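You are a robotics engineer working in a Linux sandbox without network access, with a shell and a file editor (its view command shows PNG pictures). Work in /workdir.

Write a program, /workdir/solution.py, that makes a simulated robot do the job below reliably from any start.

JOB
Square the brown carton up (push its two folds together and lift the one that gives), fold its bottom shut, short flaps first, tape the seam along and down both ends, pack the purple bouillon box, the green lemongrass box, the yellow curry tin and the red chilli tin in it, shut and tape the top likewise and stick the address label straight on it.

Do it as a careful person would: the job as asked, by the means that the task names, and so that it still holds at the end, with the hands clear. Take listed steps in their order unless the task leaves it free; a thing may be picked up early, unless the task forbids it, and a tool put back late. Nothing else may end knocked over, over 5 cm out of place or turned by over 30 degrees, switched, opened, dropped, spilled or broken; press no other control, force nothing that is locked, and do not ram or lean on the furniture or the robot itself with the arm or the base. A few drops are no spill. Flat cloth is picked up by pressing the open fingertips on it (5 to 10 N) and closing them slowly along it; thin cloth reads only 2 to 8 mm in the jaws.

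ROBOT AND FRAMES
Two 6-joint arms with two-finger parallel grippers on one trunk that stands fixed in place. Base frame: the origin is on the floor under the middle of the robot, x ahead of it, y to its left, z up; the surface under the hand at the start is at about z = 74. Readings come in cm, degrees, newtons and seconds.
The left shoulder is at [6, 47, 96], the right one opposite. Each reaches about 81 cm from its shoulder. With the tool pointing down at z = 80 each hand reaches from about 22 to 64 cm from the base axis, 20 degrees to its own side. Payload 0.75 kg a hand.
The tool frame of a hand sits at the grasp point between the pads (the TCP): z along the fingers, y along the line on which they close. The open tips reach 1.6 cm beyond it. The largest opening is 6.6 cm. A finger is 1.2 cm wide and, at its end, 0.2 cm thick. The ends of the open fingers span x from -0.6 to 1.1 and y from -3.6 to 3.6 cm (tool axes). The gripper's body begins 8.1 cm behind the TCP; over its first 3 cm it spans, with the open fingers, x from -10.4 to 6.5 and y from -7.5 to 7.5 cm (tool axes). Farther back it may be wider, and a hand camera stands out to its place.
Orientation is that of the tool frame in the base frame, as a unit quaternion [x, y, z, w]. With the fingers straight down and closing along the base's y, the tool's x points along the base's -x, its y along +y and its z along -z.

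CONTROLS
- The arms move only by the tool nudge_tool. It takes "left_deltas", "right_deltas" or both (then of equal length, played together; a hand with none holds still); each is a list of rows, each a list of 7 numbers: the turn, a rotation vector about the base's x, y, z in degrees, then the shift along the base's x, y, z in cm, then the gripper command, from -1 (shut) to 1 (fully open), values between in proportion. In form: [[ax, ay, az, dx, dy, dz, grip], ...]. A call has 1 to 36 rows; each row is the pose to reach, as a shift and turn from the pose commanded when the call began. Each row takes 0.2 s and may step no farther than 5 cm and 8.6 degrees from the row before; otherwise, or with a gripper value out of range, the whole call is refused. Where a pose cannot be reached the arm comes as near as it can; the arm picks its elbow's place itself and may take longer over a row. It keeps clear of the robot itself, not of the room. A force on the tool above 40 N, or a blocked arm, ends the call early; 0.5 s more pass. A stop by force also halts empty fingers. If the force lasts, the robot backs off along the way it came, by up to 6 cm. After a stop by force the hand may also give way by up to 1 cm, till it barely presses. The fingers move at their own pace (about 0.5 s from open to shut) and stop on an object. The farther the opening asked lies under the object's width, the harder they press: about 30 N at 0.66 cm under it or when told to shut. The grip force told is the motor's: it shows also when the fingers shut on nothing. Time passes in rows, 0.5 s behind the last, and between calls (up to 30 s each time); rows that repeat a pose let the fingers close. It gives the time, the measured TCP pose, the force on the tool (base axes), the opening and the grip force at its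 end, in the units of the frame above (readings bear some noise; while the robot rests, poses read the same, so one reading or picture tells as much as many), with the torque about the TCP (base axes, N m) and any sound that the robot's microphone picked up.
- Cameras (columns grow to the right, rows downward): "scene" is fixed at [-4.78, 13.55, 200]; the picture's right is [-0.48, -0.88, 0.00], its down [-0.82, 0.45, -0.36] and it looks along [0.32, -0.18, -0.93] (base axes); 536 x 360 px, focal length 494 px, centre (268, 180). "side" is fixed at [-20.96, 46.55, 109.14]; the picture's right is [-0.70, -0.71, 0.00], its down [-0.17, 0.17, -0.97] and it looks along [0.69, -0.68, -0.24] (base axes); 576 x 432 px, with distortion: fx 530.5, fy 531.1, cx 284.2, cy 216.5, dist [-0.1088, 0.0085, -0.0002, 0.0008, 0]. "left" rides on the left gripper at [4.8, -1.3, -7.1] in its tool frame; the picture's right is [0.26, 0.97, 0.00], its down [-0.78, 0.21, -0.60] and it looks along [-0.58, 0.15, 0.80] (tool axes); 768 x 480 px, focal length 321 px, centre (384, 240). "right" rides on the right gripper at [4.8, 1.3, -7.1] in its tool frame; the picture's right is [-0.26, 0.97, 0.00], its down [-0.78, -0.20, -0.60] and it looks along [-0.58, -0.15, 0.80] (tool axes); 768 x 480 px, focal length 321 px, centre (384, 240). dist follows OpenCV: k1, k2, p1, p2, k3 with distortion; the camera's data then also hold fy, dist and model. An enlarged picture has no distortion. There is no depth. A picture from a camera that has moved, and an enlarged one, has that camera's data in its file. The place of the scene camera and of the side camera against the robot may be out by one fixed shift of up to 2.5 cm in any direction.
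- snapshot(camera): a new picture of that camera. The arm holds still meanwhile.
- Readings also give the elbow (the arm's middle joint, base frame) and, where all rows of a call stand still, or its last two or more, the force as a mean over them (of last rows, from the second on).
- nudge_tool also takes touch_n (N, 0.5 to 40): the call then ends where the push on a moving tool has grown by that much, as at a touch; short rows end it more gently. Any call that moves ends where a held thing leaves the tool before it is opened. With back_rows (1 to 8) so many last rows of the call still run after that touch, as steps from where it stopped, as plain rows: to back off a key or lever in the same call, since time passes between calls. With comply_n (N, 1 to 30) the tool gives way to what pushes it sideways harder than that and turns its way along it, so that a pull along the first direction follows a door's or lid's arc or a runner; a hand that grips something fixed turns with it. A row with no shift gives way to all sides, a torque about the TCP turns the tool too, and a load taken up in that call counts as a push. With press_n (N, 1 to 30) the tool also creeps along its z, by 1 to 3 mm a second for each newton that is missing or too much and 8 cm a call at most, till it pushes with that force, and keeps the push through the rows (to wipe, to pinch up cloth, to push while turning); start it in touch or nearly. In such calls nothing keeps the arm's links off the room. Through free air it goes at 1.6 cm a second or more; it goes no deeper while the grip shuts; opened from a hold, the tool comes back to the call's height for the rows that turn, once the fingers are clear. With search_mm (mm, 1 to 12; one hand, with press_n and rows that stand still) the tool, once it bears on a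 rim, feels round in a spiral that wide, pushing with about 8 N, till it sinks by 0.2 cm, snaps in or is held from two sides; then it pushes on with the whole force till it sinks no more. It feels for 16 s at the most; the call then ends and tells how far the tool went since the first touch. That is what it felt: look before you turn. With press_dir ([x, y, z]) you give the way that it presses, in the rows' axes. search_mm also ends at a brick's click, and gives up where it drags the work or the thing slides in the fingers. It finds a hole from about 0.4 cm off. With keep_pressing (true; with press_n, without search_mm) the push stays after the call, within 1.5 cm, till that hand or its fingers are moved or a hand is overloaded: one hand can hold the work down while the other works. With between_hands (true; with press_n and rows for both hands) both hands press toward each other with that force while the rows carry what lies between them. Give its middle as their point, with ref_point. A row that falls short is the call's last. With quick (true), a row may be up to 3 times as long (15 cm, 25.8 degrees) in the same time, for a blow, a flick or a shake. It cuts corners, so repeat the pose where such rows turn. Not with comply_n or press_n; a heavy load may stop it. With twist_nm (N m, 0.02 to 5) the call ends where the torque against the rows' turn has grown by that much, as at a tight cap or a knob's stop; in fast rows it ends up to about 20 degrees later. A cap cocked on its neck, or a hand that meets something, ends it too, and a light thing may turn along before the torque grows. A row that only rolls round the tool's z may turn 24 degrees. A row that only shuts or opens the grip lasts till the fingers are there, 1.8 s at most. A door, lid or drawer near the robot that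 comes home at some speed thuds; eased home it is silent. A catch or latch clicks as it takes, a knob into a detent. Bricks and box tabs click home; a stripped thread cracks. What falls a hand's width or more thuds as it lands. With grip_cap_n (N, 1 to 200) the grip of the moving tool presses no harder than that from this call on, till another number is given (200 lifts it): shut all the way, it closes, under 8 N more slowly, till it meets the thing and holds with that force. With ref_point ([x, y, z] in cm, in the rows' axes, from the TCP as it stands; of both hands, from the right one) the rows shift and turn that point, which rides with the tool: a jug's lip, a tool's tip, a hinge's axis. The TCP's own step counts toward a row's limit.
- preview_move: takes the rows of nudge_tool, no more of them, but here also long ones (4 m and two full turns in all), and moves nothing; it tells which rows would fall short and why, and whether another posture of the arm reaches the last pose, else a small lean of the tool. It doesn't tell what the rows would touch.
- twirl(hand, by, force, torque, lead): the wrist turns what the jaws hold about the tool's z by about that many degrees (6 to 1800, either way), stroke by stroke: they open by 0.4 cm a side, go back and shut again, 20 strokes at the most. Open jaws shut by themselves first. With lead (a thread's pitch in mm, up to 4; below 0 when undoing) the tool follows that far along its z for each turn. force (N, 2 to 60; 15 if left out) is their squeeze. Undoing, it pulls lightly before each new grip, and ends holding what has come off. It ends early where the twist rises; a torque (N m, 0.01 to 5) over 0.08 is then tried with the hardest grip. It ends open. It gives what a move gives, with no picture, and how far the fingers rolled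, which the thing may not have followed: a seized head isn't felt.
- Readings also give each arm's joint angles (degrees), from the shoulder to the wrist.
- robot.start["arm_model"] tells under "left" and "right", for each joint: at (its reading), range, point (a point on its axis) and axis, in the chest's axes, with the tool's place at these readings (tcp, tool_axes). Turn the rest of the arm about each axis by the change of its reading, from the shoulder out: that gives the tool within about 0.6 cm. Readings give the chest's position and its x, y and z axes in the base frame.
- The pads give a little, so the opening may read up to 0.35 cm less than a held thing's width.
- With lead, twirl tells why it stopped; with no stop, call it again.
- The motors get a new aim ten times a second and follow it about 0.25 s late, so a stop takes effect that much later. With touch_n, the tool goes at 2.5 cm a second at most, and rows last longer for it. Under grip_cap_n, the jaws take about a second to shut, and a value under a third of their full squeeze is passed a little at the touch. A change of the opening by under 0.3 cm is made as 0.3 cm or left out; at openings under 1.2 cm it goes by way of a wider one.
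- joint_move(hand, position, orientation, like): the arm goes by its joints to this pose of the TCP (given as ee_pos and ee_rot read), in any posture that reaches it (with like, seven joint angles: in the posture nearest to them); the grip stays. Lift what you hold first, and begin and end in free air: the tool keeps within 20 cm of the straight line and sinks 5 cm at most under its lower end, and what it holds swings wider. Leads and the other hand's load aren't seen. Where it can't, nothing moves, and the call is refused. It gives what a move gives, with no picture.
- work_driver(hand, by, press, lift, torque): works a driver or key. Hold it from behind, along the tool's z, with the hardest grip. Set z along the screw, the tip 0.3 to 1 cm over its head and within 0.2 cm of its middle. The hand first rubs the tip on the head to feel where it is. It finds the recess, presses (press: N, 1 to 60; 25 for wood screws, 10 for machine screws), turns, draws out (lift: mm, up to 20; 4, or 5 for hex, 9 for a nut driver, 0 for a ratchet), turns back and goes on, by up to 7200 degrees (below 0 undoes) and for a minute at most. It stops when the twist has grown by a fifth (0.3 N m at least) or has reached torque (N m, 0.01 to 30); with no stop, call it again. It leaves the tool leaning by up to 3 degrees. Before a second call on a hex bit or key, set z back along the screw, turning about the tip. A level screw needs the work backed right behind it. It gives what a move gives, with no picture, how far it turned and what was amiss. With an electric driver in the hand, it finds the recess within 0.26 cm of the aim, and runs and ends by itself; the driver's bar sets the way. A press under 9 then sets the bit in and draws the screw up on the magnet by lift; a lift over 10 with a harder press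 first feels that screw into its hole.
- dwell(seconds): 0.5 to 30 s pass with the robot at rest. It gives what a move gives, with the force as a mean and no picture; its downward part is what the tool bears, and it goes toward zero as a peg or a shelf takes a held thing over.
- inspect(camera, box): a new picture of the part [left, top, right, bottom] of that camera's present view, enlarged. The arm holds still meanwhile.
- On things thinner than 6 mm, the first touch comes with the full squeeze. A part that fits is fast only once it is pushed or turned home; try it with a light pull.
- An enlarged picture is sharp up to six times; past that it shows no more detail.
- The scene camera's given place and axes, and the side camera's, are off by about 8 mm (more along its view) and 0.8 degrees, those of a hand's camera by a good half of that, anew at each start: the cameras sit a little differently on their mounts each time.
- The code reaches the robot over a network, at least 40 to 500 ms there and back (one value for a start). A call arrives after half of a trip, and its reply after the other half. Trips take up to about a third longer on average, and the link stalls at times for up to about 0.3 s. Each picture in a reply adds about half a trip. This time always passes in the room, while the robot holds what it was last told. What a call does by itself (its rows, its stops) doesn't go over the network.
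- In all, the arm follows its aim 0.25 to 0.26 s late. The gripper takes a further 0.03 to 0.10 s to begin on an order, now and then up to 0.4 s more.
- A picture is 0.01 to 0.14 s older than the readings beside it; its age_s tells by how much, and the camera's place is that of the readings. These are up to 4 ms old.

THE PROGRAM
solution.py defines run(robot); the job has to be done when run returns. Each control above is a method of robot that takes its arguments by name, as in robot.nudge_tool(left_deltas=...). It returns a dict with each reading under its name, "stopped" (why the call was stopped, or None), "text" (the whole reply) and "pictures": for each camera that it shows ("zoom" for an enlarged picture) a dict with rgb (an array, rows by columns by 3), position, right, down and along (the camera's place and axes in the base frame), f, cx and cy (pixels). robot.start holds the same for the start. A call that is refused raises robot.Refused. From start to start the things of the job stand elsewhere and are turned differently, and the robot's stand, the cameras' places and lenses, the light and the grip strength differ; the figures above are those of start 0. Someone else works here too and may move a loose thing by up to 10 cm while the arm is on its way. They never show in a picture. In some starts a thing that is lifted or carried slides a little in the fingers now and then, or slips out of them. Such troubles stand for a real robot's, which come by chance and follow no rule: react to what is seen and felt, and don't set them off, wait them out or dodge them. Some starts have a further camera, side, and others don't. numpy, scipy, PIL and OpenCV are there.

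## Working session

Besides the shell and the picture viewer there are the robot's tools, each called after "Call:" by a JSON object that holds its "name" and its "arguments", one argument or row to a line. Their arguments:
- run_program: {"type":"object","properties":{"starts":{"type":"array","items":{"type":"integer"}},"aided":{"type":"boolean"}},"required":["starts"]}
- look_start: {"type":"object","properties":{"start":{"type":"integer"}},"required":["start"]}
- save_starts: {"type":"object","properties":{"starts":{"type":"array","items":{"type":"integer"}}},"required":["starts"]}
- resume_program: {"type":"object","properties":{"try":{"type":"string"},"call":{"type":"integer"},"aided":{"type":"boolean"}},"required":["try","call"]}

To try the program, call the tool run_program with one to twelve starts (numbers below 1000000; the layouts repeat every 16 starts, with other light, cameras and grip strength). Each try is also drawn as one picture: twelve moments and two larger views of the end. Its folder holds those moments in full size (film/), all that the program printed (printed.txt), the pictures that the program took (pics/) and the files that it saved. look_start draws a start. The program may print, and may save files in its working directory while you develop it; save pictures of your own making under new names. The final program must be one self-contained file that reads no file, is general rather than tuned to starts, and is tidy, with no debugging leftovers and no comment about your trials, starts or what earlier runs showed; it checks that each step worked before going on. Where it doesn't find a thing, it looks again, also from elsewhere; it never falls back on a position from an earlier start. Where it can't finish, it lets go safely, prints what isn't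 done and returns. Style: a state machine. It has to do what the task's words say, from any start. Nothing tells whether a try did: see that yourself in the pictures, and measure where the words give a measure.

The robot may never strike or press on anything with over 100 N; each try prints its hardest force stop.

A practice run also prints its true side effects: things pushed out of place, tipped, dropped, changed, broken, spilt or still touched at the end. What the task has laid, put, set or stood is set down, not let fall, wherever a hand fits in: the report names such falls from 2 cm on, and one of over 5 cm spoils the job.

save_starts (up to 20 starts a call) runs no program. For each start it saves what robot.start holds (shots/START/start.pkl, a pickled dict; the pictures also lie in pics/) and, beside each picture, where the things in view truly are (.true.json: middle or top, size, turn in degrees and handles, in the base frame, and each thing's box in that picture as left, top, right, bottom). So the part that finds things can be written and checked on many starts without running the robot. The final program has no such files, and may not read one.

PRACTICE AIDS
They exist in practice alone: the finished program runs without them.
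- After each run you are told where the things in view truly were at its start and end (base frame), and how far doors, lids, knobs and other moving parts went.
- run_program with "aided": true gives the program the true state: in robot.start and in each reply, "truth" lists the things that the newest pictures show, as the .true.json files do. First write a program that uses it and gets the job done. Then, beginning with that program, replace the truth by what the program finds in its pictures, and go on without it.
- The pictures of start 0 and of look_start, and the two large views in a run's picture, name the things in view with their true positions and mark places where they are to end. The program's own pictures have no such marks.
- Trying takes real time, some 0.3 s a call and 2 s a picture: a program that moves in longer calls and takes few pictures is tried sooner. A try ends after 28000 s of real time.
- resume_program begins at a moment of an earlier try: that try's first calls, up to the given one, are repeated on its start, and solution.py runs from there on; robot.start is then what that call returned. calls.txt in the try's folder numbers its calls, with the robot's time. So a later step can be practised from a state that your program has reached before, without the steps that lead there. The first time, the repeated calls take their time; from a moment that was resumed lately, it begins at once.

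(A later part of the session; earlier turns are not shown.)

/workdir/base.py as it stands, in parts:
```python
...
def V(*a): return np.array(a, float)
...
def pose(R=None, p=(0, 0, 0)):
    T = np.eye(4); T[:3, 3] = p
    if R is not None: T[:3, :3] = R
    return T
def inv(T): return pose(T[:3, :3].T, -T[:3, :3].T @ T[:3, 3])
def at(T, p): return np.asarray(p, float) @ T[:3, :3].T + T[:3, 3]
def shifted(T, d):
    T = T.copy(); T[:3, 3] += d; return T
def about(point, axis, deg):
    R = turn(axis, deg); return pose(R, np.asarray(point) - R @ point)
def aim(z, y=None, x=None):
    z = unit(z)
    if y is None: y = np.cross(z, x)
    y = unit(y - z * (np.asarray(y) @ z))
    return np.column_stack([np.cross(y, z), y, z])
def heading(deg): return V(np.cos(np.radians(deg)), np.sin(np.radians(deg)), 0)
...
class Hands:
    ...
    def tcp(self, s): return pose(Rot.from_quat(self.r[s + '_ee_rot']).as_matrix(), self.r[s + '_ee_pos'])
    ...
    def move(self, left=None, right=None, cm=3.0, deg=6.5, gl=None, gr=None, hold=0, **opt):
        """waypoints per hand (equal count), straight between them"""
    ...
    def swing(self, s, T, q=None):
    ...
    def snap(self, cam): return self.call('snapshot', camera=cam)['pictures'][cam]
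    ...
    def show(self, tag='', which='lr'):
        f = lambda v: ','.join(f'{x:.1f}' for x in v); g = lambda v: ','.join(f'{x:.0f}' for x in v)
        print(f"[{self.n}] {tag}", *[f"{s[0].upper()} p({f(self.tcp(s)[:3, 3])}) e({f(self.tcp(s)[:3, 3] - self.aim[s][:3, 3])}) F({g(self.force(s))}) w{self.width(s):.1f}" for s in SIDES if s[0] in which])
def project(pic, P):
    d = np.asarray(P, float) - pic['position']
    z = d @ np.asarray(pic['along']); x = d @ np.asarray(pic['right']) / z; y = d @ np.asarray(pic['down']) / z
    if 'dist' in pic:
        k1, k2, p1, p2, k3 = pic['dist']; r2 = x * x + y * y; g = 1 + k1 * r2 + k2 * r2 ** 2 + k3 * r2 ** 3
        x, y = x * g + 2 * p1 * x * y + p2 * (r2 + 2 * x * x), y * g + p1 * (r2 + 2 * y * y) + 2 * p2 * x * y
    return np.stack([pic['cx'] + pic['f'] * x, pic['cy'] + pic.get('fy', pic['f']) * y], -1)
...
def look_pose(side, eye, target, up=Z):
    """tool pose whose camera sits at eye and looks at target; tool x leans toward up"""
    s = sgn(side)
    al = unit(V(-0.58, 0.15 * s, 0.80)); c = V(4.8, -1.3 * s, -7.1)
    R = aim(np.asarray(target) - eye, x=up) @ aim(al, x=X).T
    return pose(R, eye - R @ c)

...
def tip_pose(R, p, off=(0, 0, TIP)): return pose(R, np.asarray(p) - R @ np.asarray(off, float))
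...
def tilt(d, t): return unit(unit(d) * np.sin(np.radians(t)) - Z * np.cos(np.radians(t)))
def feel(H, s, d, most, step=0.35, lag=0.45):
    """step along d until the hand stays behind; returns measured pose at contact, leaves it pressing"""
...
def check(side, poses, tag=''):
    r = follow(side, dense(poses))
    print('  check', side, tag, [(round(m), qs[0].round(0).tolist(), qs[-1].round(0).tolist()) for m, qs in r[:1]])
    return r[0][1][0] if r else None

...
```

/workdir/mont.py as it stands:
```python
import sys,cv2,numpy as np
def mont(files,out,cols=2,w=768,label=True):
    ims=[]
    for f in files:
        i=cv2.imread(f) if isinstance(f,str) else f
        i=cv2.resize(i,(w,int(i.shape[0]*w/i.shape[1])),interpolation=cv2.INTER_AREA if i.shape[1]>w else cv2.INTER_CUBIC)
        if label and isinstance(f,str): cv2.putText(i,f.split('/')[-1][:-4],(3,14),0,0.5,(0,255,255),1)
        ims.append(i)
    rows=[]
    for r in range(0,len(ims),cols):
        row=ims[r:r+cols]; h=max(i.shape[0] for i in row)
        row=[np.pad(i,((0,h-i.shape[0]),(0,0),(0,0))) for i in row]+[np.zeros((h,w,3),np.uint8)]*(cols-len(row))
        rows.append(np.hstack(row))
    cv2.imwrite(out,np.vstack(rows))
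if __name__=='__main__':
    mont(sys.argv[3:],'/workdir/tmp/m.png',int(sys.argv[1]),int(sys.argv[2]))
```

View /workdir/tmp/m.png

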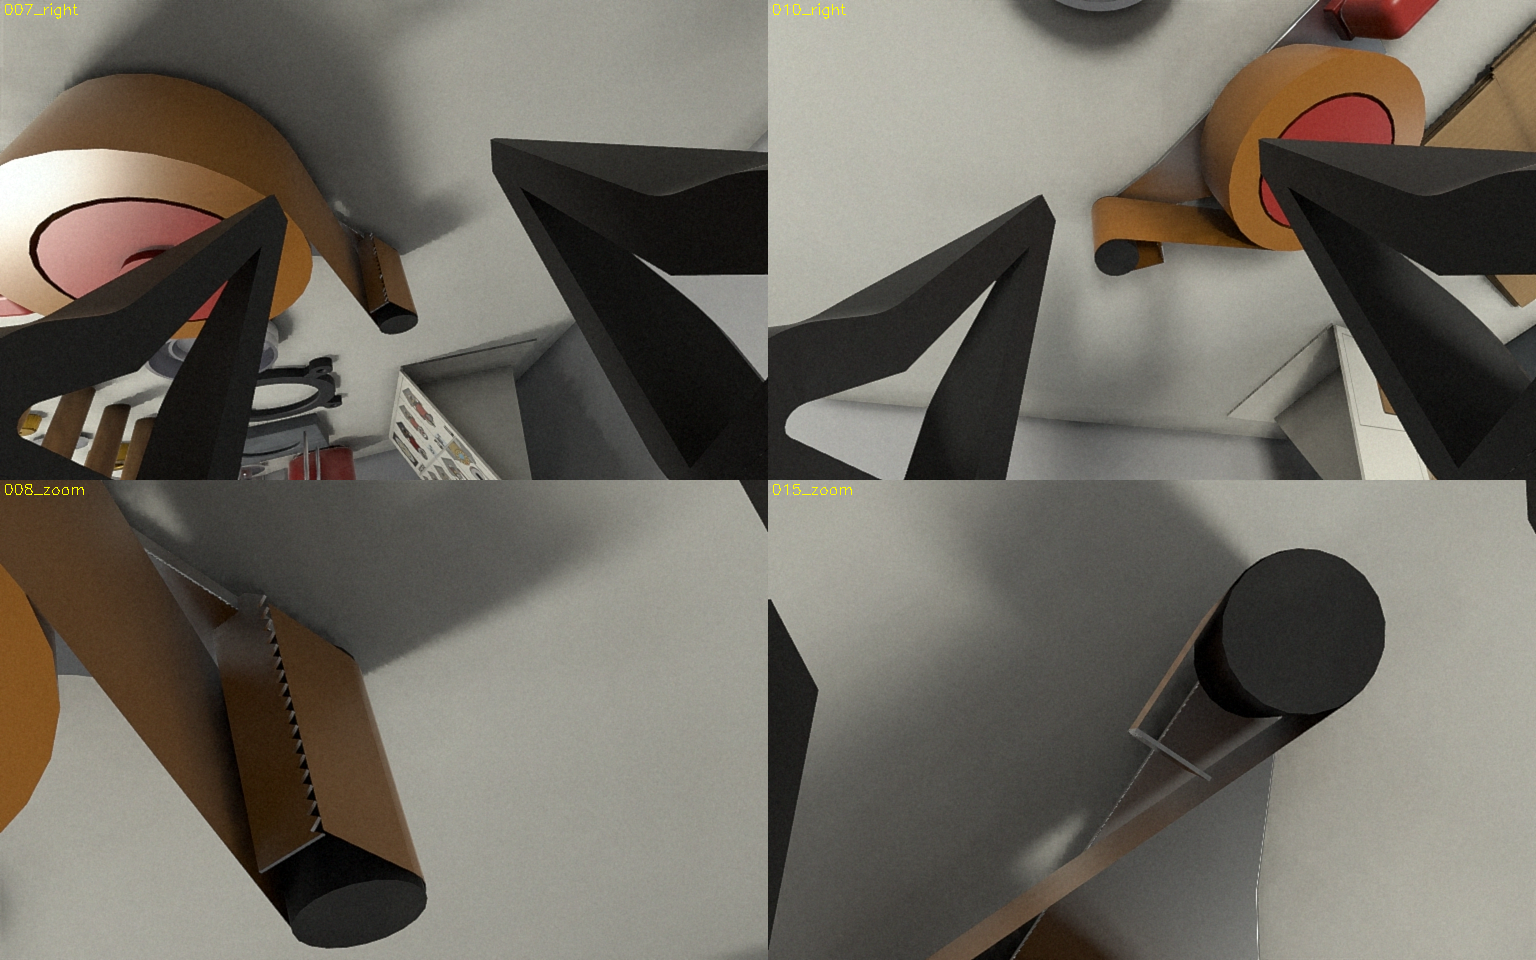

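```bash
cd /workdir && cat > solution.py <<'EOF'
import sys; sys.path.insert(0,'/workdir')
from base import *
def gun(H,tag=''):
    g=H.truth.get('red tape gun'); print('   gun',tag,g and {k:v for k,v in g.items() if k not in('name','box')})
def run(robot):
    H=Hands(robot)
    T=look_pose('right',V(44,-48,108),V(48,-48,74),up=-X)
    H.swing('right',T); H.snap('right'); gun(H)
    g=H.truth['red tape gun']; gx=heading(g['yaw']); gy=np.cross(Z,gx); h=V(*g['handles'][0])
    P=h+gx*3; P[2]=77.0
    R=aim(-Z,x=-gx)
    q=check('right',[pose(R,P+Z*10),pose(R,P)])
    H.swing('right',pose(R,P+Z*12),q); H.move(right=pose(R,P+Z*6)); H.snap('right')
    H.move(right=pose(R,P),cm=1.5,hold=1); H.show('at','r'); H.snap('right')
    H.move(gr=-1,hold=3); H.show('shut','r'); print(H.r['right_grip_force'])
    H.move(right=pose(R,P+Z*4),cm=0.7,hold=1,free=False); H.show('lift','r'); H.snap('right'); gun(H); print(H.r['right_moment'])
    H.move(right=pose(R,P+Z*14),cm=1.5,hold=1,free=False); H.show('lift','r'); H.snap('right'); gun(H); print(H.r['right_moment'])
EOF
```

```text
(no output)
```

Call:
{"name": "run_program", "arguments": {
  "starts": [2],
  "aided": true
}}

```text
start 2: the program ran to its end; ended at 16 s after 12 calls; force stops 0; side effects: kit gun is still touched; picture: runs/026_start2/film.png
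truly, at the start (base frame, cm): brown carton middle [41.9, -12.8, 74.2], turned -96.0 degrees; purple bouillon box middle [27.1, 11.5, 75.6], turned -2.0 degrees; brown carton inside top [37.4, -12.4, 81.8], turned -96.0 degrees; green lemongrass box middle [29.8, 23.0, 75.7], turned 155.0 degrees; yellow curry tin middle [44.5, 10.6, 75.9], turned -79.0 degrees; red chilli tin middle [46.4, 19.6, 75.8], turned -160.0 degrees; address label middle [55.1, 8.5, 81.5], turned -84.0 degrees; brown carton left bottom flap middle [33.8, -8.4, 74.8], turned to 0.0 degrees (shut 90.0, open 0.0); brown carton front bottom flap middle [33.1, -11.9, 74.2], turned to 0.0 degrees (shut 90.0, open 0.0); brown carton left wall middle [42.3, -9.4, 74.8], turned to 2.0 degrees (shut 90.0, open 0.0); brown carton back bottom flap middle [31.4, -26.8, 75.1], turned to 0.0 degrees (shut 90.0, open 0.0); brown carton back wall middle [40.2, -27.7, 75.1], turned to 178.0 degrees (shut 90.0, open 0.0); brown carton right bottom flap middle [31.4, -30.3, 74.4], turned to -0.0 degrees (shut 90.0, open 0.0); brown carton left top flap middle [50.7, -10.3, 74.8], turned to 0.0 degrees (shut 90.0, open 0.0); brown carton front top flap middle [50.7, -13.8, 74.2], turned to 0.0 degrees (shut 90.0, open 0.0); brown carton right wall middle [39.8, -31.3, 74.4], turned to 2.0 degrees (shut 90.0, open 0.0)
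truly, at the end (base frame, cm): brown carton middle [41.9, -12.8, 74.2], turned -96.0 degrees; purple bouillon box middle [27.1, 11.5, 75.6], turned -2.0 degrees; brown carton inside top [37.4, -12.4, 81.8], turned -96.0 degrees; green lemongrass box middle [29.8, 23.0, 75.7], turned 155.0 degrees; yellow curry tin middle [44.5, 10.6, 75.9], turned -79.0 degrees; red chilli tin middle [46.4, 19.6, 75.8], turned -160.0 degrees; address label middle [55.1, 8.5, 81.5], turned -84.0 degrees; red tape gun middle [45.0, -48.4, 85.9], turned -3.0 degrees; wooden leg middle [36.1, -63.2, 78.0], turned -90.0 degrees; thumb nut middle [29.1, -61.3, 74.6], turned -90.0 degrees; wooden leg middle [36.1, -68.8, 78.0], turned -90.0 degrees; steel drip dish middle [49.6, -63.5, 75.0], turned -90.0 degrees; brown carton right wall middle [39.8, -31.3, 74.4], turned to 2.0 degrees (shut 90.0, open 0.0); thumb nut middle [29.1, -66.9, 74.6], turned -90.0 degrees; brown carton right top flap middle [48.3, -32.2, 74.4], turned to -0.0 degrees (shut 90.0, open 0.0); brown carton right bottom flap middle [31.4, -30.3, 74.4], turned to -0.0 degrees (shut 90.0, open 0.0)
truly, parts that move: brown carton left bottom flap turns from 90 (shut) to 0 (open) degrees: 0 at the start, 0 to 0 on the way, 0 at the end; brown carton front bottom flap turns from 90 (shut) to 0 (open) degrees: 0 at the start, 0 to 0 on the way, 0 at the end; brown carton left wall turns from 90 (shut) to 0 (open) degrees: 2 at the start, 2 to 2 on the way, 2 at the end; brown carton back bottom flap turns from 90 (shut) to 0 (open) degrees: 0 at the start, 0 to 0 on the way, 0 at the end; brown carton back wall turns from 90 (shut) to 0 (open) degrees: 178 at the start, 178 to 178 on the way, 178 at the end; brown carton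 right bottom flap turns from 90 (shut) to 0 (open) degrees: -0 at the start, -0 to -0 on the way, -0 at the end; brown carton left top flap turns from 90 (shut) to 0 (open) degrees: 0 at the start, 0 to 0 on the way, 0 at the end; brown carton front top flap turns from 90 (shut) to 0 (open) degrees: 0 at the start, 0 to 0 on the way, 0 at the end
   gun  {'centre': [46.2, -48.7, 76.9], 'size': [30.7, 12.5, 5.8], 'yaw': -6.0, 'tilt': 0, 'foot_top_z': [74.0, 79.8], 'handles': [[36.7, -49.5, 76.9]]}
  check right  [(48, [-5.0, 7.0, 119.0, 0.0, 53.0, 1.0], [-5.0, 22.0, 123.0, 0.0, 35.0, 1.0])]
[6] at R p(39.5,-49.9,76.9) e(-0.2,-0.1,-0.1) F(2,0,3) w6.6
[8] shut R p(39.5,-49.8,76.9) e(-0.2,-0.0,-0.1) F(2,-0,5) w2.2
23.6
[9] lift R p(39.3,-49.8,80.8) e(-0.4,0.0,-0.2) F(1,-0,-10) w2.2
   gun  {'centre': [46.0, -48.4, 79.5], 'size': [30.7, 12.5, 5.8], 'yaw': -3.0, 'tilt': 10, 'foot_top_z': [73.8, 85.2], 'handles': [[36.7, -49.6, 81.2]]}
[-0.07, 0.04, -0.03]
[11] lift R p(39.3,-49.8,90.7) e(-0.4,0.0,-0.3) F(1,1,-9) w2.2
   gun  {'centre': [45.0, -48.4, 85.9], 'size': [30.7, 12.5, 5.8], 'yaw': -3.0, 'tilt': 42, 'foot_top_z': [73.5, 98.2], 'handles': [[37.9, -49.7, 92.1]]}
[-0.04, 0.02, 0.06]
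```

```bash
cd /workdir && python3 mont.py 2 768 $(ls runs/026_start2/pics/*right.png | grep -v 000_ | sed -n '1p;3p;4p;5p')
```

```text
(no output)
```

View /workdir/tmp/m.png

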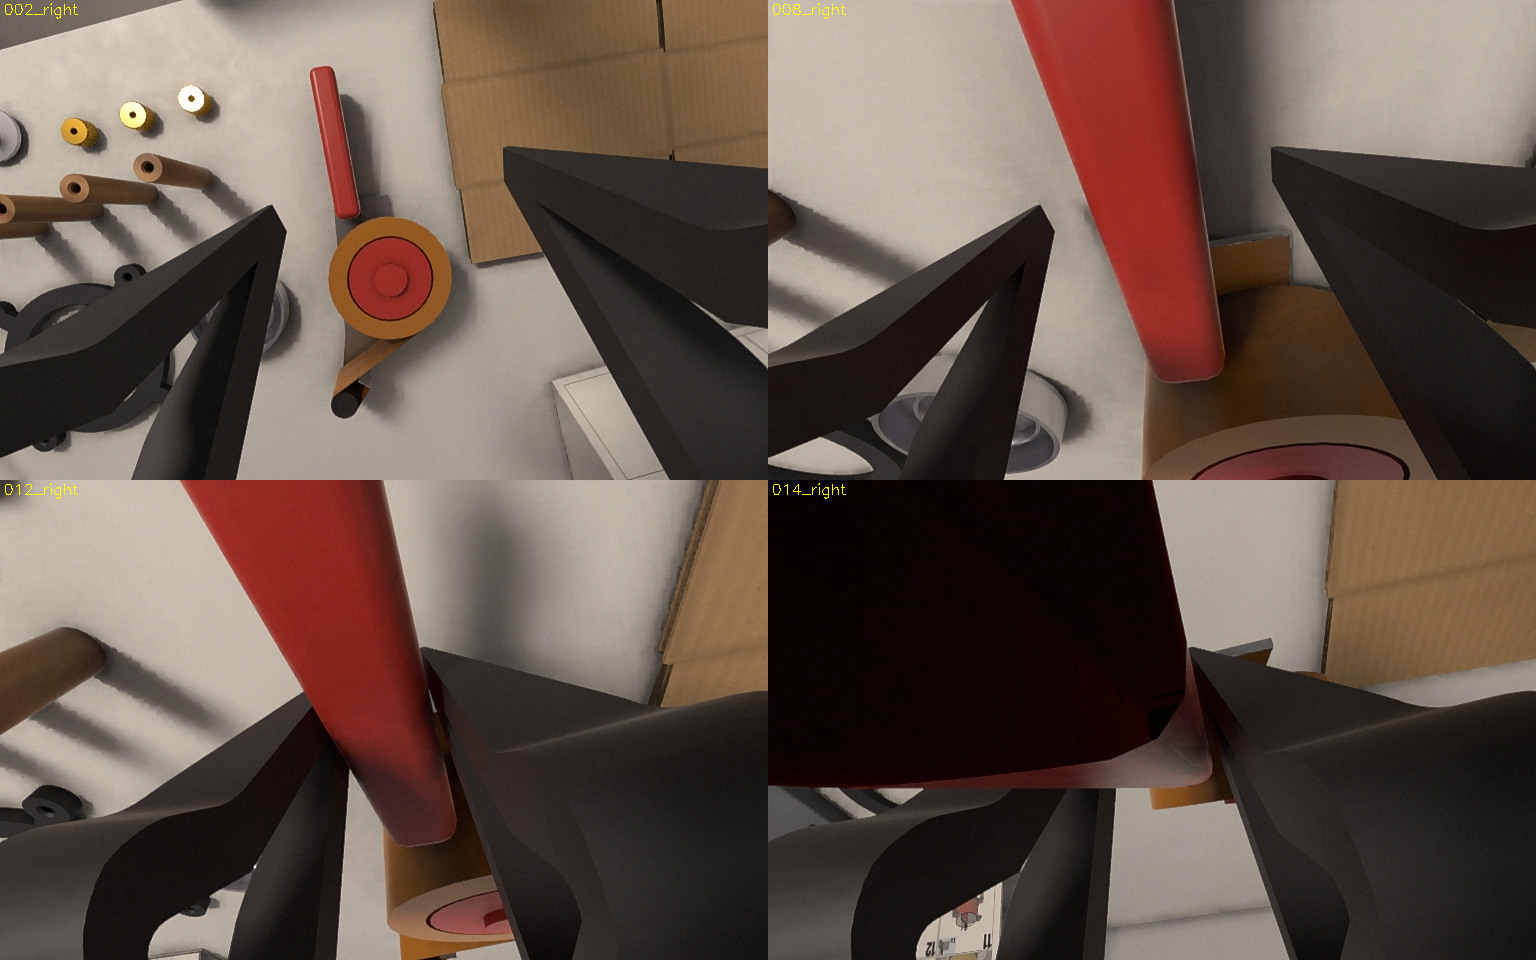

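```bash
cd /workdir && cat >> base.py <<'EOF'
def load_pic(path):
    import json
    p = json.load(open(path.replace('.png', '.json'))); p = {k: (np.array(v, float) if isinstance(v, list) else v) for k, v in p.items()}
    p['rgb'] = cv2.imread(path)[..., ::-1].copy(); return p
def rectify(pic, origin, a, b, ra, rb, k):
    """picture of the plane origin + s*a + t*b; columns follow a, rows follow b"""
    s, t = np.meshgrid(np.arange(ra[0], ra[1], 1 / k), np.arange(rb[0], rb[1], 1 / k))
    uv = project(pic, origin + s[..., None] * a + t[..., None] * b).astype(np.float32)
    return cv2.remap(pic['rgb'], uv[..., 0], uv[..., 1], cv2.INTER_LINEAR)
def gridded(im, ra, rb, k, step=2):
    im = np.ascontiguousarray(im[..., ::-1])
    for s in range(int(np.ceil(ra[0] / step)) * step, int(ra[1]), step):
        for t in range(int(np.ceil(rb[0] / step)) * step, int(rb[1]), step):
            cv2.circle(im, (int((s - ra[0]) * k), int((t - rb[0]) * k)), 1, (0, 255, 0), -1)
        cv2.putText(im, str(s), (int((s - ra[0]) * k) - 6, 12), 0, 0.4, (255, 0, 0))
    for t in range(int(np.ceil(rb[0] / step)) * step, int(rb[1]), step): cv2.putText(im, str(t), (0, int((t - rb[0]) * k) + 4), 0, 0.4, (255, 0, 0))
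    return im
EOF
cat runs/026_start2/pics/002_right.json; python3 - <<'EOF'
import sys; sys.path.insert(0,'/workdir')
from base import *
p=load_pic('runs/026_start2/pics/002_right.png')
gx=heading(-6); gy=np.cross(Z,gx)
out=[]
for z in (79.6,78.6):
    out.append(gridded(rectify(p,V(46.2,-48.7,z),gx,-gy,(-18,18),(-9,8),30),(-18,18),(-9,8),30))
cv2.imwrite('tmp/m.png',out[0])
EOF
```

```text
{"position": [43.78, -47.98, 107.47], "right": [0.3129, 0.9495, 0.0234], "down": [0.9451, -0.3137, 0.0918], "along": [0.0944, -0.0066, -0.9955], "f": 321.4, "cx": 384.0, "cy": 240.0, "age_s": 0.054}
```

View /workdir/tmp/m.png

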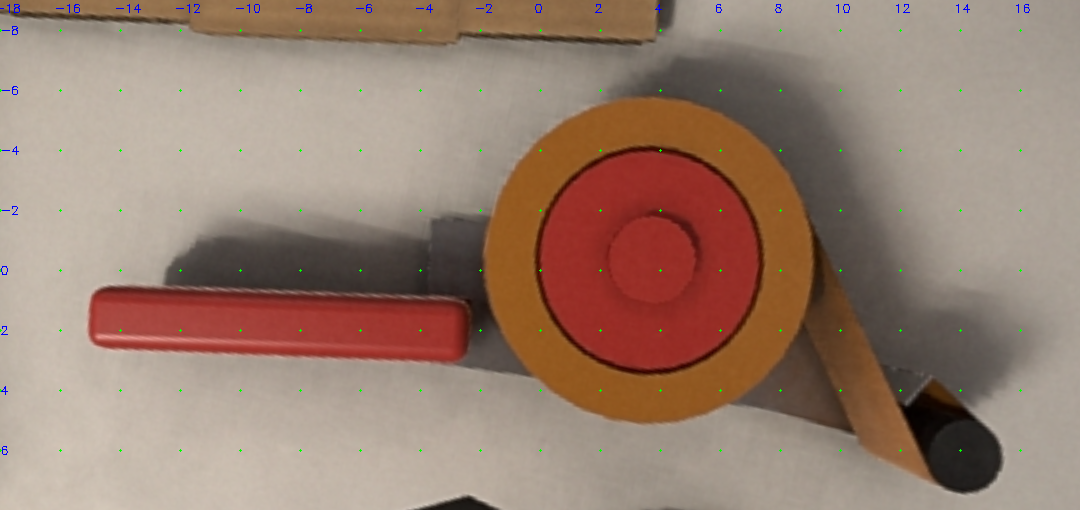

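```bash
cd /workdir
cat > solution.py <<'EOF'
import sys; sys.path.insert(0,'/workdir')
from base import *
def gun(H,tag=''):
    g=H.truth.get('red tape gun'); print('   gun',tag,g and {k:v for k,v in g.items() if k not in('name','box','size')})
def run(robot):
    H=Hands(robot)
    T=look_pose('right',V(44,-48,108),V(48,-48,74),up=-X)
    H.swing('right',T); H.snap('right')
    g=H.truth['red tape gun']; gx=heading(g['yaw']); gy=np.cross(Z,gx); h=V(*g['handles'][0])
    P=h-gx*2.6; P[2]=77.3
    R=aim(-Z,x=-gx)
    H.swing('right',pose(R,P+Z*12)); H.move(right=pose(R,P+Z*6))
    H.move(right=pose(R,P),cm=1.5,hold=1)
    H.move(gr=-1,hold=3); H.show('shut','r')
    for a in (20,40,60,75):
        H.move(right=pose(R,P+Z*25*np.sin(np.radians(a))+gx*12*(1-np.cos(np.radians(a)))),cm=1.5,hold=1,free=False); H.snap('right'); gun(H,a)
    H.move(right=pose(R,P+Z*33+gx*8),cm=1.5,hold=1,free=False); H.show('lift','r'); H.snap('right'); gun(H); print(H.r['right_moment'])
    H.snap('scene')
EOF
```

```text
(no output)
```

Call:
{"name": "run_program", "arguments": {
  "starts": [2],
  "aided": true
}}

```text
start 2: the program ran to its end; ended at 22 s after 17 calls; force stops 0; side effects: kit gun is still touched; picture: runs/027_start2/film.png
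truly, at the start (base frame, cm): brown carton middle [41.9, -12.8, 74.2], turned -96.0 degrees; purple bouillon box middle [27.1, 11.5, 75.6], turned -2.0 degrees; brown carton inside top [37.4, -12.4, 81.8], turned -96.0 degrees; green lemongrass box middle [29.8, 23.0, 75.7], turned 155.0 degrees; yellow curry tin middle [44.5, 10.6, 75.9], turned -79.0 degrees; red chilli tin middle [46.4, 19.6, 75.8], turned -160.0 degrees; address label middle [55.1, 8.5, 81.5], turned -84.0 degrees; brown carton left bottom flap middle [33.8, -8.4, 74.8], turned to 0.0 degrees (shut 90.0, open 0.0); brown carton front bottom flap middle [33.1, -11.9, 74.2], turned to 0.0 degrees (shut 90.0, open 0.0); brown carton left wall middle [42.3, -9.4, 74.8], turned to 2.0 degrees (shut 90.0, open 0.0); brown carton back bottom flap middle [31.4, -26.8, 75.1], turned to 0.0 degrees (shut 90.0, open 0.0); brown carton back wall middle [40.2, -27.7, 75.1], turned to 178.0 degrees (shut 90.0, open 0.0); brown carton right bottom flap middle [31.4, -30.3, 74.4], turned to -0.0 degrees (shut 90.0, open 0.0); brown carton left top flap middle [50.7, -10.3, 74.8], turned to 0.0 degrees (shut 90.0, open 0.0); brown carton front top flap middle [50.7, -13.8, 74.2], turned to 0.0 degrees (shut 90.0, open 0.0); brown carton right wall middle [39.8, -31.3, 74.4], turned to 2.0 degrees (shut 90.0, open 0.0)
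truly, at the end (base frame, cm): brown carton middle [41.9, -12.8, 74.2], turned -96.0 degrees; purple bouillon box middle [27.1, 11.5, 75.6], turned -2.0 degrees; brown carton inside top [37.4, -12.4, 81.8], turned -96.0 degrees; green lemongrass box middle [29.8, 23.0, 75.7], turned 155.0 degrees; yellow curry tin middle [44.5, 10.6, 75.9], turned -79.0 degrees; red chilli tin middle [46.4, 19.6, 75.8], turned -160.0 degrees; address label middle [55.1, 8.5, 81.5], turned -84.0 degrees; red tape gun middle [45.8, -48.6, 97.0], turned -4.0 degrees; blue toothpick holder middle [26.2, 33.5, 76.9], turned -90.0 degrees; wooden leg middle [36.1, -63.2, 78.0], turned -90.0 degrees; black pepper shaker middle [33.4, 36.5, 76.8], turned -90.0 degrees; brown carton left bottom flap middle [33.8, -8.4, 74.8], turned to 0.0 degrees (shut 90.0, open 0.0); label feeder middle [57.6, 8.7, 77.7], turned -84.0 degrees; wooden leg middle [36.1, -68.8, 78.0], turned -90.0 degrees; brown carton left wall middle [42.3, -9.4, 74.8], turned to 2.0 degrees (shut 90.0, open 0.0); steel drip dish middle [49.6, -63.5, 75.0], turned -90.0 degrees
truly, parts that move: brown carton left bottom flap turns from 90 (shut) to 0 (open) degrees: 0 at the start, 0 to 0 on the way, 0 at the end; brown carton front bottom flap turns from 90 (shut) to 0 (open) degrees: 0 at the start, 0 to 0 on the way, 0 at the end; brown carton left wall turns from 90 (shut) to 0 (open) degrees: 2 at the start, 2 to 2 on the way, 2 at the end; brown carton back bottom flap turns from 90 (shut) to 0 (open) degrees: 0 at the start, 0 to 0 on the way, 0 at the end; brown carton back wall turns from 90 (shut) to 0 (open) degrees: 178 at the start, 178 to 178 on the way, 178 at the end; brown carton right bottom flap turns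 from 90 (shut) to 0 (open) degrees: -0 at the start, -0 to -0 on the way, -0 at the end; brown carton left top flap turns from 90 (shut) to 0 (open) degrees: 0 at the start, 0 to 0 on the way, 0 at the end; brown carton front top flap turns from 90 (shut) to 0 (open) degrees: 0 at the start, 0 to 0 on the way, 0 at the end
[6] shut R p(34.1,-49.3,77.1) e(-0.0,-0.0,-0.2) F(2,-1,3) w2.2
   gun 20 {'centre': [46.2, -48.3, 81.4], 'yaw': -3.0, 'tilt': 19, 'foot_top_z': [73.7, 89.1], 'handles': [[37.3, -49.5, 84.5]]}
   gun 40 {'centre': [46.7, -48.4, 85.2], 'yaw': -3.0, 'tilt': 38, 'foot_top_z': [73.5, 96.9], 'handles': [[39.3, -49.7, 90.9]]}
   gun 60 {'centre': [47.3, -48.6, 87.7], 'yaw': -4.0, 'tilt': 55, 'foot_top_z': [73.4, 102.0], 'handles': [[41.9, -50.0, 95.4]]}
   gun 75 {'centre': [48.0, -48.7, 88.8], 'yaw': -4.0, 'tilt': 68, 'foot_top_z': [73.5, 104.1], 'handles': [[44.3, -50.2, 97.4]]}
[15] lift R p(42.1,-50.1,109.8) e(0.0,-0.0,-0.5) F(-2,2,-8) w2.2
   gun  {'centre': [45.8, -48.6, 96.9], 'yaw': -4.0, 'tilt': 75, 'foot_top_z': [81.3, 112.5], 'handles': [[43.3, -50.2, 106.0]]}
[-0.06, 0.02, 0.0]
```

```bash
cd /workdir && python3 mont.py 2 640 $(ls runs/027_start2/pics/*.png | tail -2) $(ls runs/027_start2/film/*.png | tail -2)
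```

```text
(no output)
```

View /workdir/tmp/m.png

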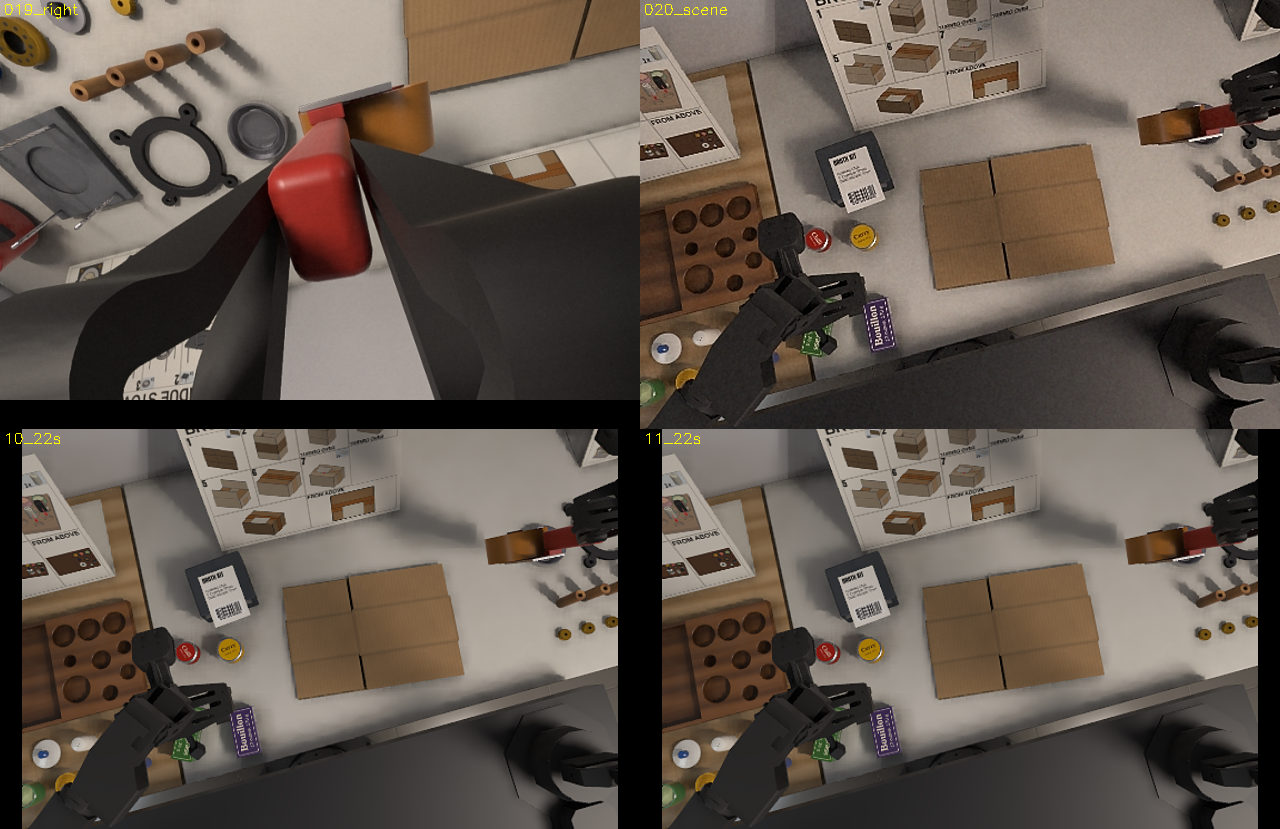

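```bash
cd /workdir && cat >> base.py <<'EOF'
ROLLER = V(14.15, -5.05, 0)
def gun_true(H):
    """gun pose from truth, assuming its g_z stays level or near: from centre, handle point"""
    g = H.truth['red tape gun']; t = np.radians(g['tilt'])
    gx = heading(g['yaw']) * np.cos(t) - Z * np.sin(t); gy = heading(g['yaw'] + 90)
    return pose(np.column_stack([gx, gy, np.cross(gx, gy)]), g['centre'])
def gun_pose(nose, travel, lean):
    """gun hanging nose down, handle leaning toward the travel direction by lean degrees"""
    gx = -Z * np.cos(np.radians(lean)) - travel * np.sin(np.radians(lean)); gz = np.cross(travel, -Z) * 1.0
    gz = np.cross(-Z, -travel); R = np.column_stack([gx, np.cross(gz, gx), gz])
    return pose(R, nose - R @ ROLLER)
EOF
cat > solution.py <<'EOF'
import sys; sys.path.insert(0,'/workdir')
from base import *
def gun(H,tag=''):
    g=H.truth.get('red tape gun'); print('   gun',tag,g and {k:v for k,v in g.items() if k in('centre','handles')}, 'expected',at(H.tcp('right')@inv(K),V(0,0,0)),'M',H.r['right_moment'])
def run(robot):
    global K
    H=Hands(robot); H.snap('right')
    K=inv(gun_true(H))@H.tcp('right'); print(K)
    u=heading(-96); v=np.cross(Z,u); o=V(41.9,-12.8,74)
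    N=lambda s,z,lean=0: gun_pose(o+u*s+Z*(z+1.2+1.2),u,lean)@K
    RL=aim(tilt(u,35),x=-u); Lp=o-7*u
    check('right',[H.tcp('right'),N(6,8),N(6,0),N(18,0),N(20,5,-40)])
    H.move(left=[tip_pose(RL,Lp+Z*12),tip_pose(RL,Lp+Z*2)],right=[N(6,8),N(6,3)],free=False,cm=2,deg=4)
    TL=feel(H,'left',-Z,3); H.move(left=shifted(TL,-Z*1.0),free=False); H.show('L'); H.snap('left'); gun(H)
    for z in (1.5,0.8,0.3,-0.2,-0.7,-1.2):
        H.move(right=N(6,z),free=False,hold=1,cm=0.5); H.show(z,'r')
    H.snap('left'); gun(H)
    for s in (7,9,12,15):
        H.move(right=N(s,-1.2),free=False,hold=1,cm=0.5); H.show(s); gun(H)
    H.snap('left')
    H.move(right=N(15,3),free=False,hold=1,cm=0.5); H.show('up'); H.snap('left'); gun(H)
    H.move(right=N(19,3),free=False,hold=1,cm=0.5); H.show('pull'); H.snap('left'); gun(H)
EOF
```

```text
(no output)
```

Call:
{"name": "resume_program", "arguments": {
  "try": "027_start2",
  "call": 15,
  "aided": true
}}

```text
start 2: the program crashed; ended at 38 s after 11 calls; force stops 0; side effects: kit gun is still touched; picture: runs/028_start2/film.png
truly, at the start (base frame, cm): brown carton middle [41.9, -12.8, 74.2], turned -96.0 degrees; purple bouillon box middle [27.1, 11.5, 75.6], turned -2.0 degrees; brown carton inside top [37.4, -12.4, 81.8], turned -96.0 degrees; green lemongrass box middle [29.8, 23.0, 75.7], turned 155.0 degrees; yellow curry tin middle [44.5, 10.6, 75.9], turned -79.0 degrees; red chilli tin middle [46.4, 19.6, 75.8], turned -160.0 degrees; address label middle [55.1, 8.5, 81.5], turned -84.0 degrees; brown carton left bottom flap middle [33.8, -8.4, 74.8], turned to 0.0 degrees (shut 90.0, open 0.0); brown carton front bottom flap middle [33.1, -11.9, 74.2], turned to 0.0 degrees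 (shut 90.0, open 0.0); brown carton left wall middle [42.3, -9.4, 74.8], turned to 2.0 degrees (shut 90.0, open 0.0); brown carton back bottom flap middle [31.4, -26.8, 75.1], turned to 0.0 degrees (shut 90.0, open 0.0); brown carton back wall middle [40.2, -27.7, 75.1], turned to 178.0 degrees (shut 90.0, open 0.0); brown carton right bottom flap middle [31.4, -30.3, 74.4], turned to -0.0 degrees (shut 90.0, open 0.0); brown carton left top flap middle [50.7, -10.3, 74.8], turned to 0.0 degrees (shut 90.0, open 0.0); brown carton front top flap middle [50.7, -13.8, 74.2], turned to 0.0 degrees (shut 90.0, open 0.0); brown carton right wall middle [39.8, -31.3, 74.4], turned to 2.0 degrees (shut 90.0, open 0.0)
truly, at the end (base frame, cm): brown carton middle [41.9, -12.8, 74.2], turned -96.0 degrees; purple bouillon box middle [27.1, 11.5, 75.6], turned -2.0 degrees; brown carton inside top [37.4, -12.4, 81.8], turned -96.0 degrees; green lemongrass box middle [29.8, 23.0, 75.7], turned 155.0 degrees; yellow curry tin middle [44.5, 10.6, 75.9], turned -79.0 degrees; red chilli tin middle [46.4, 19.6, 75.8], turned -160.0 degrees; address label middle [55.1, 8.5, 81.5], turned -84.0 degrees; brown carton left wall middle [42.3, -9.4, 74.8], turned to 2.0 degrees (shut 90.0, open 0.0); brown carton left bottom flap middle [33.8, -8.4, 74.8], turned to 0.0 degrees (shut 90.0, open 0.0); red tape gun middle [42.8, -18.8, 98.7], turned -22.0 degrees; brown carton left top flap middle [50.7, -10.3, 74.8], turned to 0.0 degrees (shut 90.0, open 0.0); brown carton front bottom flap middle [33.1, -11.9, 74.2], turned to 0.0 degrees (shut 90.0, open 0.0); brown carton front top flap middle [50.7, -13.8, 74.2], turned to 0.0 degrees (shut 90.0, open 0.0); label feeder middle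 [57.6, 8.7, 77.7], turned -84.0 degrees; brown carton back wall middle [40.2, -27.7, 75.1], turned to 178.0 degrees (shut 90.0, open 0.0); brown carton back bottom flap middle [31.4, -26.8, 75.1], turned to 0.0 degrees (shut 90.0, open 0.0)
truly, parts that move: brown carton left bottom flap turns from 90 (shut) to 0 (open) degrees: 0 at the start, 0 to 0 on the way, 0 at the end; brown carton front bottom flap turns from 90 (shut) to 0 (open) degrees: 0 at the start, 0 to 0 on the way, 0 at the end; brown carton left wall turns from 90 (shut) to 0 (open) degrees: 2 at the start, 2 to 2 on the way, 2 at the end; brown carton back bottom flap turns from 90 (shut) to 0 (open) degrees: 0 at the start, 0 to 0 on the way, 0 at the end; brown carton back wall turns from 90 (shut) to 0 (open) degrees: 178 at the start, 178 to 178 on the way, 178 at the end; brown carton right bottom flap turns from 90 (shut) to 0 (open) degrees: -0 at the start, -0 to -0 on the way, -0 at the end; brown carton left top flap turns from 90 (shut) to 0 (open) degrees: 0 at the start, 0 to 0 on the way, 0 at the end; brown carton front top flap turns from 90 (shut) to 0 (open) degrees: 0 at the start, 0 to 0 on the way, 0 at the end
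[[ -0.27   0.01   0.96 -13.38]
 [  0.04   1.    -0.    -1.73]
 [ -0.96   0.03  -0.27  -0.11]
 [  0.     0.     0.     1.  ]]
  check right  []
  ! 2 None ['right hand out of reach, approached as far as the arm can: row 23 (row 23: joint 5 at its end (1 is at the shoulder); short by 0.8 cm and 1.0 degrees)']
Traceback (most recent call last):
  File "solution.py", line 14, in run
    TL=feel(H,'left',-Z,3); H.move(left=shifted(TL,-Z*1.0),free=False); H.show('L'); H.snap('left'); gun(H)
                                        ~~~~~~~^^^^^^^^^^^
  File "/workdir/base.py", line 19, in shifted
    T = T.copy(); T[:3, 3] += d; return T
        ^^^^^^
AttributeError: 'NoneType' object has no attribute 'copy'
```

```bash
cd /workdir && python3 - <<'EOF'
s=open('solution.py').read()
s=s.replace("H=Hands(robot); H.snap('right')\n","H=Hands(robot); T=H.tcp('right'); H.move(right=about(T[:3,3],T[:3,1],-65*np.sign(T[1,1]))@T,free=False,deg=3,hold=3); H.snap('right')\n")
open('solution.py','w').write(s)
EOF
```

```text
(no output)
```

Call:
{"name": "resume_program", "arguments": {
  "try": "027_start2",
  "call": 15,
  "aided": true
}}

```text
start 2: the program ran to its end; ended at 62 s after 24 calls; force stops 0; side effects: kit carton left is still touched; kit gun is still touched; picture: runs/029_start2/film.png
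truly, at the start (base frame, cm): brown carton middle [41.9, -12.8, 74.2], turned -96.0 degrees; purple bouillon box middle [27.1, 11.5, 75.6], turned -2.0 degrees; brown carton inside top [37.4, -12.4, 81.8], turned -96.0 degrees; green lemongrass box middle [29.8, 23.0, 75.7], turned 155.0 degrees; yellow curry tin middle [44.5, 10.6, 75.9], turned -79.0 degrees; red chilli tin middle [46.4, 19.6, 75.8], turned -160.0 degrees; address label middle [55.1, 8.5, 81.5], turned -84.0 degrees; brown carton left bottom flap middle [33.8, -8.4, 74.8], turned to 0.0 degrees (shut 90.0, open 0.0); brown carton front bottom flap middle [33.1, -11.9, 74.2], turned to 0.0 degrees (shut 90.0, open 0.0); brown carton left wall middle [42.3, -9.4, 74.8], turned to 2.0 degrees (shut 90.0, open 0.0); brown carton back bottom flap middle [31.4, -26.8, 75.1], turned to 0.0 degrees (shut 90.0, open 0.0); brown carton back wall middle [40.2, -27.7, 75.1], turned to 178.0 degrees (shut 90.0, open 0.0); brown carton right bottom flap middle [31.4, -30.3, 74.4], turned to -0.0 degrees (shut 90.0, open 0.0); brown carton left top flap middle [50.7, -10.3, 74.8], turned to 0.0 degrees (shut 90.0, open 0.0); brown carton front top flap middle [50.7, -13.8, 74.2], turned to 0.0 degrees (shut 90.0, open 0.0); brown carton right wall middle [39.8, -31.3, 74.4], turned to 2.0 degrees (shut 90.0, open 0.0)
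truly, at the end (base frame, cm): brown carton middle [42.0, -13.1, 74.2], turned -97.0 degrees; purple bouillon box middle [27.1, 11.5, 75.6], turned -2.0 degrees; brown carton inside top [37.6, -12.6, 81.8], turned -97.0 degrees; green lemongrass box middle [29.8, 23.0, 75.7], turned 155.0 degrees; yellow curry tin middle [44.5, 10.6, 75.9], turned -79.0 degrees; red chilli tin middle [46.4, 19.6, 75.8], turned -160.0 degrees; address label middle [55.1, 8.5, 81.5], turned -84.0 degrees; brown carton left wall middle [42.4, -9.6, 74.8], turned to 2.0 degrees (shut 90.0, open 0.0); brown carton left bottom flap middle [34.0, -8.6, 74.8], turned to 0.0 degrees (shut 90.0, open 0.0); brown carton left top flap middle [50.9, -10.6, 74.8], turned to 0.0 degrees (shut 90.0, open 0.0); brown carton front bottom flap middle [33.2, -12.1, 74.2], turned to 0.0 degrees (shut 90.0, open 0.0); brown carton front top flap middle [50.8, -14.1, 74.2], turned to 0.0 degrees (shut 90.0, open 0.0); red tape gun middle [40.5, -27.2, 94.4], turned -43.0 degrees; label feeder middle [57.6, 8.7, 77.7], turned -84.0 degrees; brown carton back wall middle [40.3, -28.0, 75.1], turned to 178.0 degrees (shut 90.0, open 0.0); brown carton back bottom flap middle [31.5, -26.9, 75.1], turned to 0.0 degrees (shut 90.0, open 0.0)
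truly, parts that move: brown carton left bottom flap turns from 90 (shut) to 0 (open) degrees: 0 at the start, 0 to 0 on the way, 0 at the end; brown carton front bottom flap turns from 90 (shut) to 0 (open) degrees: 0 at the start, 0 to 0 on the way, 0 at the end; brown carton left wall turns from 90 (shut) to 0 (open) degrees: 2 at the start, 2 to 2 on the way, 2 at the end; brown carton back bottom flap turns from 90 (shut) to 0 (open) degrees: 0 at the start, 0 to 0 on the way, 0 at the end; brown carton back wall turns from 90 (shut) to 0 (open) degrees: 178 at the start, 178 to 178 on the way, 178 at the end; brown carton right bottom flap turns from 90 (shut) to 0 (open) degrees: -0 at the start, -0 to -0 on the way, -0 at the end; brown carton left top flap turns from 90 (shut) to 0 (open) degrees: 0 at the start, 0 to 0 on the way, 0 at the end; brown carton front top flap turns from 90 (shut) to 0 (open) degrees: 0 at the start, 0 to 0 on the way, 0 at the end
[[  0.75  -0.04   0.66 -13.75]
 [ -0.07   0.99   0.13  -1.97]
 [ -0.66  -0.14   0.74  -1.11]
 [  0.     0.     0.     1.  ]]
  check right  [(42, [-4.0, -34.0, 134.0, -6.0, 14.0, 7.0], [64.0, 26.0, 79.0, -54.0, 84.0, 55.0])]
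[7] L L p(42.9,-4.8,76.8) e(0.1,-0.1,1.0) F(-9,9,9) w6.6 R p(40.2,-15.7,107.6) e(-0.3,-0.1,0.3) F(0,-1,-1) w2.2
   gun  {'centre': [42.0, -14.4, 94.0], 'handles': [[41.8, -15.8, 103.4]]} expected [ 41.75 -14.12  93.81] M [-0.14, 0.13, -0.09]
[9] 1.5 R p(40.2,-15.6,106.2) e(-0.3,0.0,0.4) F(-0,0,-0) w2.2
[10] 0.8 R p(40.2,-15.7,105.5) e(-0.3,-0.1,0.4) F(-0,0,-2) w2.2
[11] 0.3 R p(40.2,-15.7,105.0) e(-0.3,-0.1,0.4) F(1,1,-1) w2.2
[12] -0.2 R p(40.2,-15.6,104.5) e(-0.3,-0.1,0.4) F(0,0,-0) w2.2
[13] -0.7 R p(40.2,-15.6,104.0) e(-0.3,-0.1,0.5) F(-1,1,0) w2.2
[14] -1.2 R p(40.3,-15.6,104.0) e(-0.2,-0.0,0.9) F(0,2,4) w2.2
   gun  {'centre': [42.3, -14.3, 90.5], 'handles': [[42.0, -15.7, 99.9]]} expected [ 42.02 -14.02  90.28] M [-0.32, 0.26, -0.19]
[16] 7 L p(42.9,-4.8,76.8) e(0.1,-0.1,1.0) F(-6,5,8) w6.6 R p(40.2,-16.6,104.0) e(-0.2,-0.0,0.9) F(4,7,-1) w2.2
   gun  {'centre': [42.2, -15.2, 90.5], 'handles': [[41.9, -16.7, 99.9]]} expected [ 42.02 -14.92  90.31] M [-0.24, -0.04, -0.07]
[17] 9 L p(42.9,-4.8,76.8) e(0.2,-0.1,1.0) F(-5,5,8) w6.6 R p(39.9,-18.4,104.0) e(-0.2,0.1,0.9) F(4,8,0) w2.2
   gun  {'centre': [41.9, -17.0, 90.5], 'handles': [[41.6, -18.6, 99.9]]} expected [ 41.73 -16.7   90.32] M [-0.19, 0.07, -0.11]
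[18] 12 L p(42.9,-4.8,76.8) e(0.2,-0.1,1.0) F(-5,5,8) w6.6 R p(39.6,-21.6,104.0) e(-0.3,-0.1,0.9) F(5,8,-1) w2.2
   gun  {'centre': [41.5, -20.2, 90.5], 'handles': [[41.3, -21.8, 99.9]]} expected [ 41.32 -19.89  90.33] M [-0.21, -0.05, -0.13]
[19] 15 L p(42.9,-4.8,76.8) e(0.2,-0.1,1.0) F(-5,3,9) w6.6 R p(39.3,-24.6,104.0) e(-0.2,-0.1,0.9) F(4,7,-2) w2.2
   gun  {'centre': [41.2, -23.2, 90.5], 'handles': [[41.0, -24.7, 99.9]]} expected [ 41.04 -22.85  90.33] M [-0.21, 0.01, -0.12]
[21] up L p(42.9,-4.8,76.8) e(0.2,-0.1,1.0) F(-4,4,8) w6.6 R p(39.3,-24.7,107.8) e(-0.2,-0.2,0.5) F(2,1,-10) w2.2
   gun  {'centre': [41.0, -23.4, 94.2], 'handles': [[40.9, -24.9, 103.6]]} expected [ 40.89 -23.07  94.04] M [-0.01, 0.0, 0.11]
[23] pull L p(42.9,-4.8,76.8) e(0.2,-0.1,1.0) F(-3,3,8) w6.6 R p(38.8,-28.6,107.9) e(-0.3,-0.1,0.6) F(5,6,-2) w2.2
   gun  {'centre': [40.5, -27.2, 94.4], 'handles': [[40.4, -28.7, 103.8]]} expected [ 40.43 -26.9   94.19] M [-0.25, 0.08, -0.1]
```

```bash
cd /workdir && python3 mont.py 2 768 $(ls runs/029_start2/pics/*left.png | tail -4)
```

```text
(no output)
```

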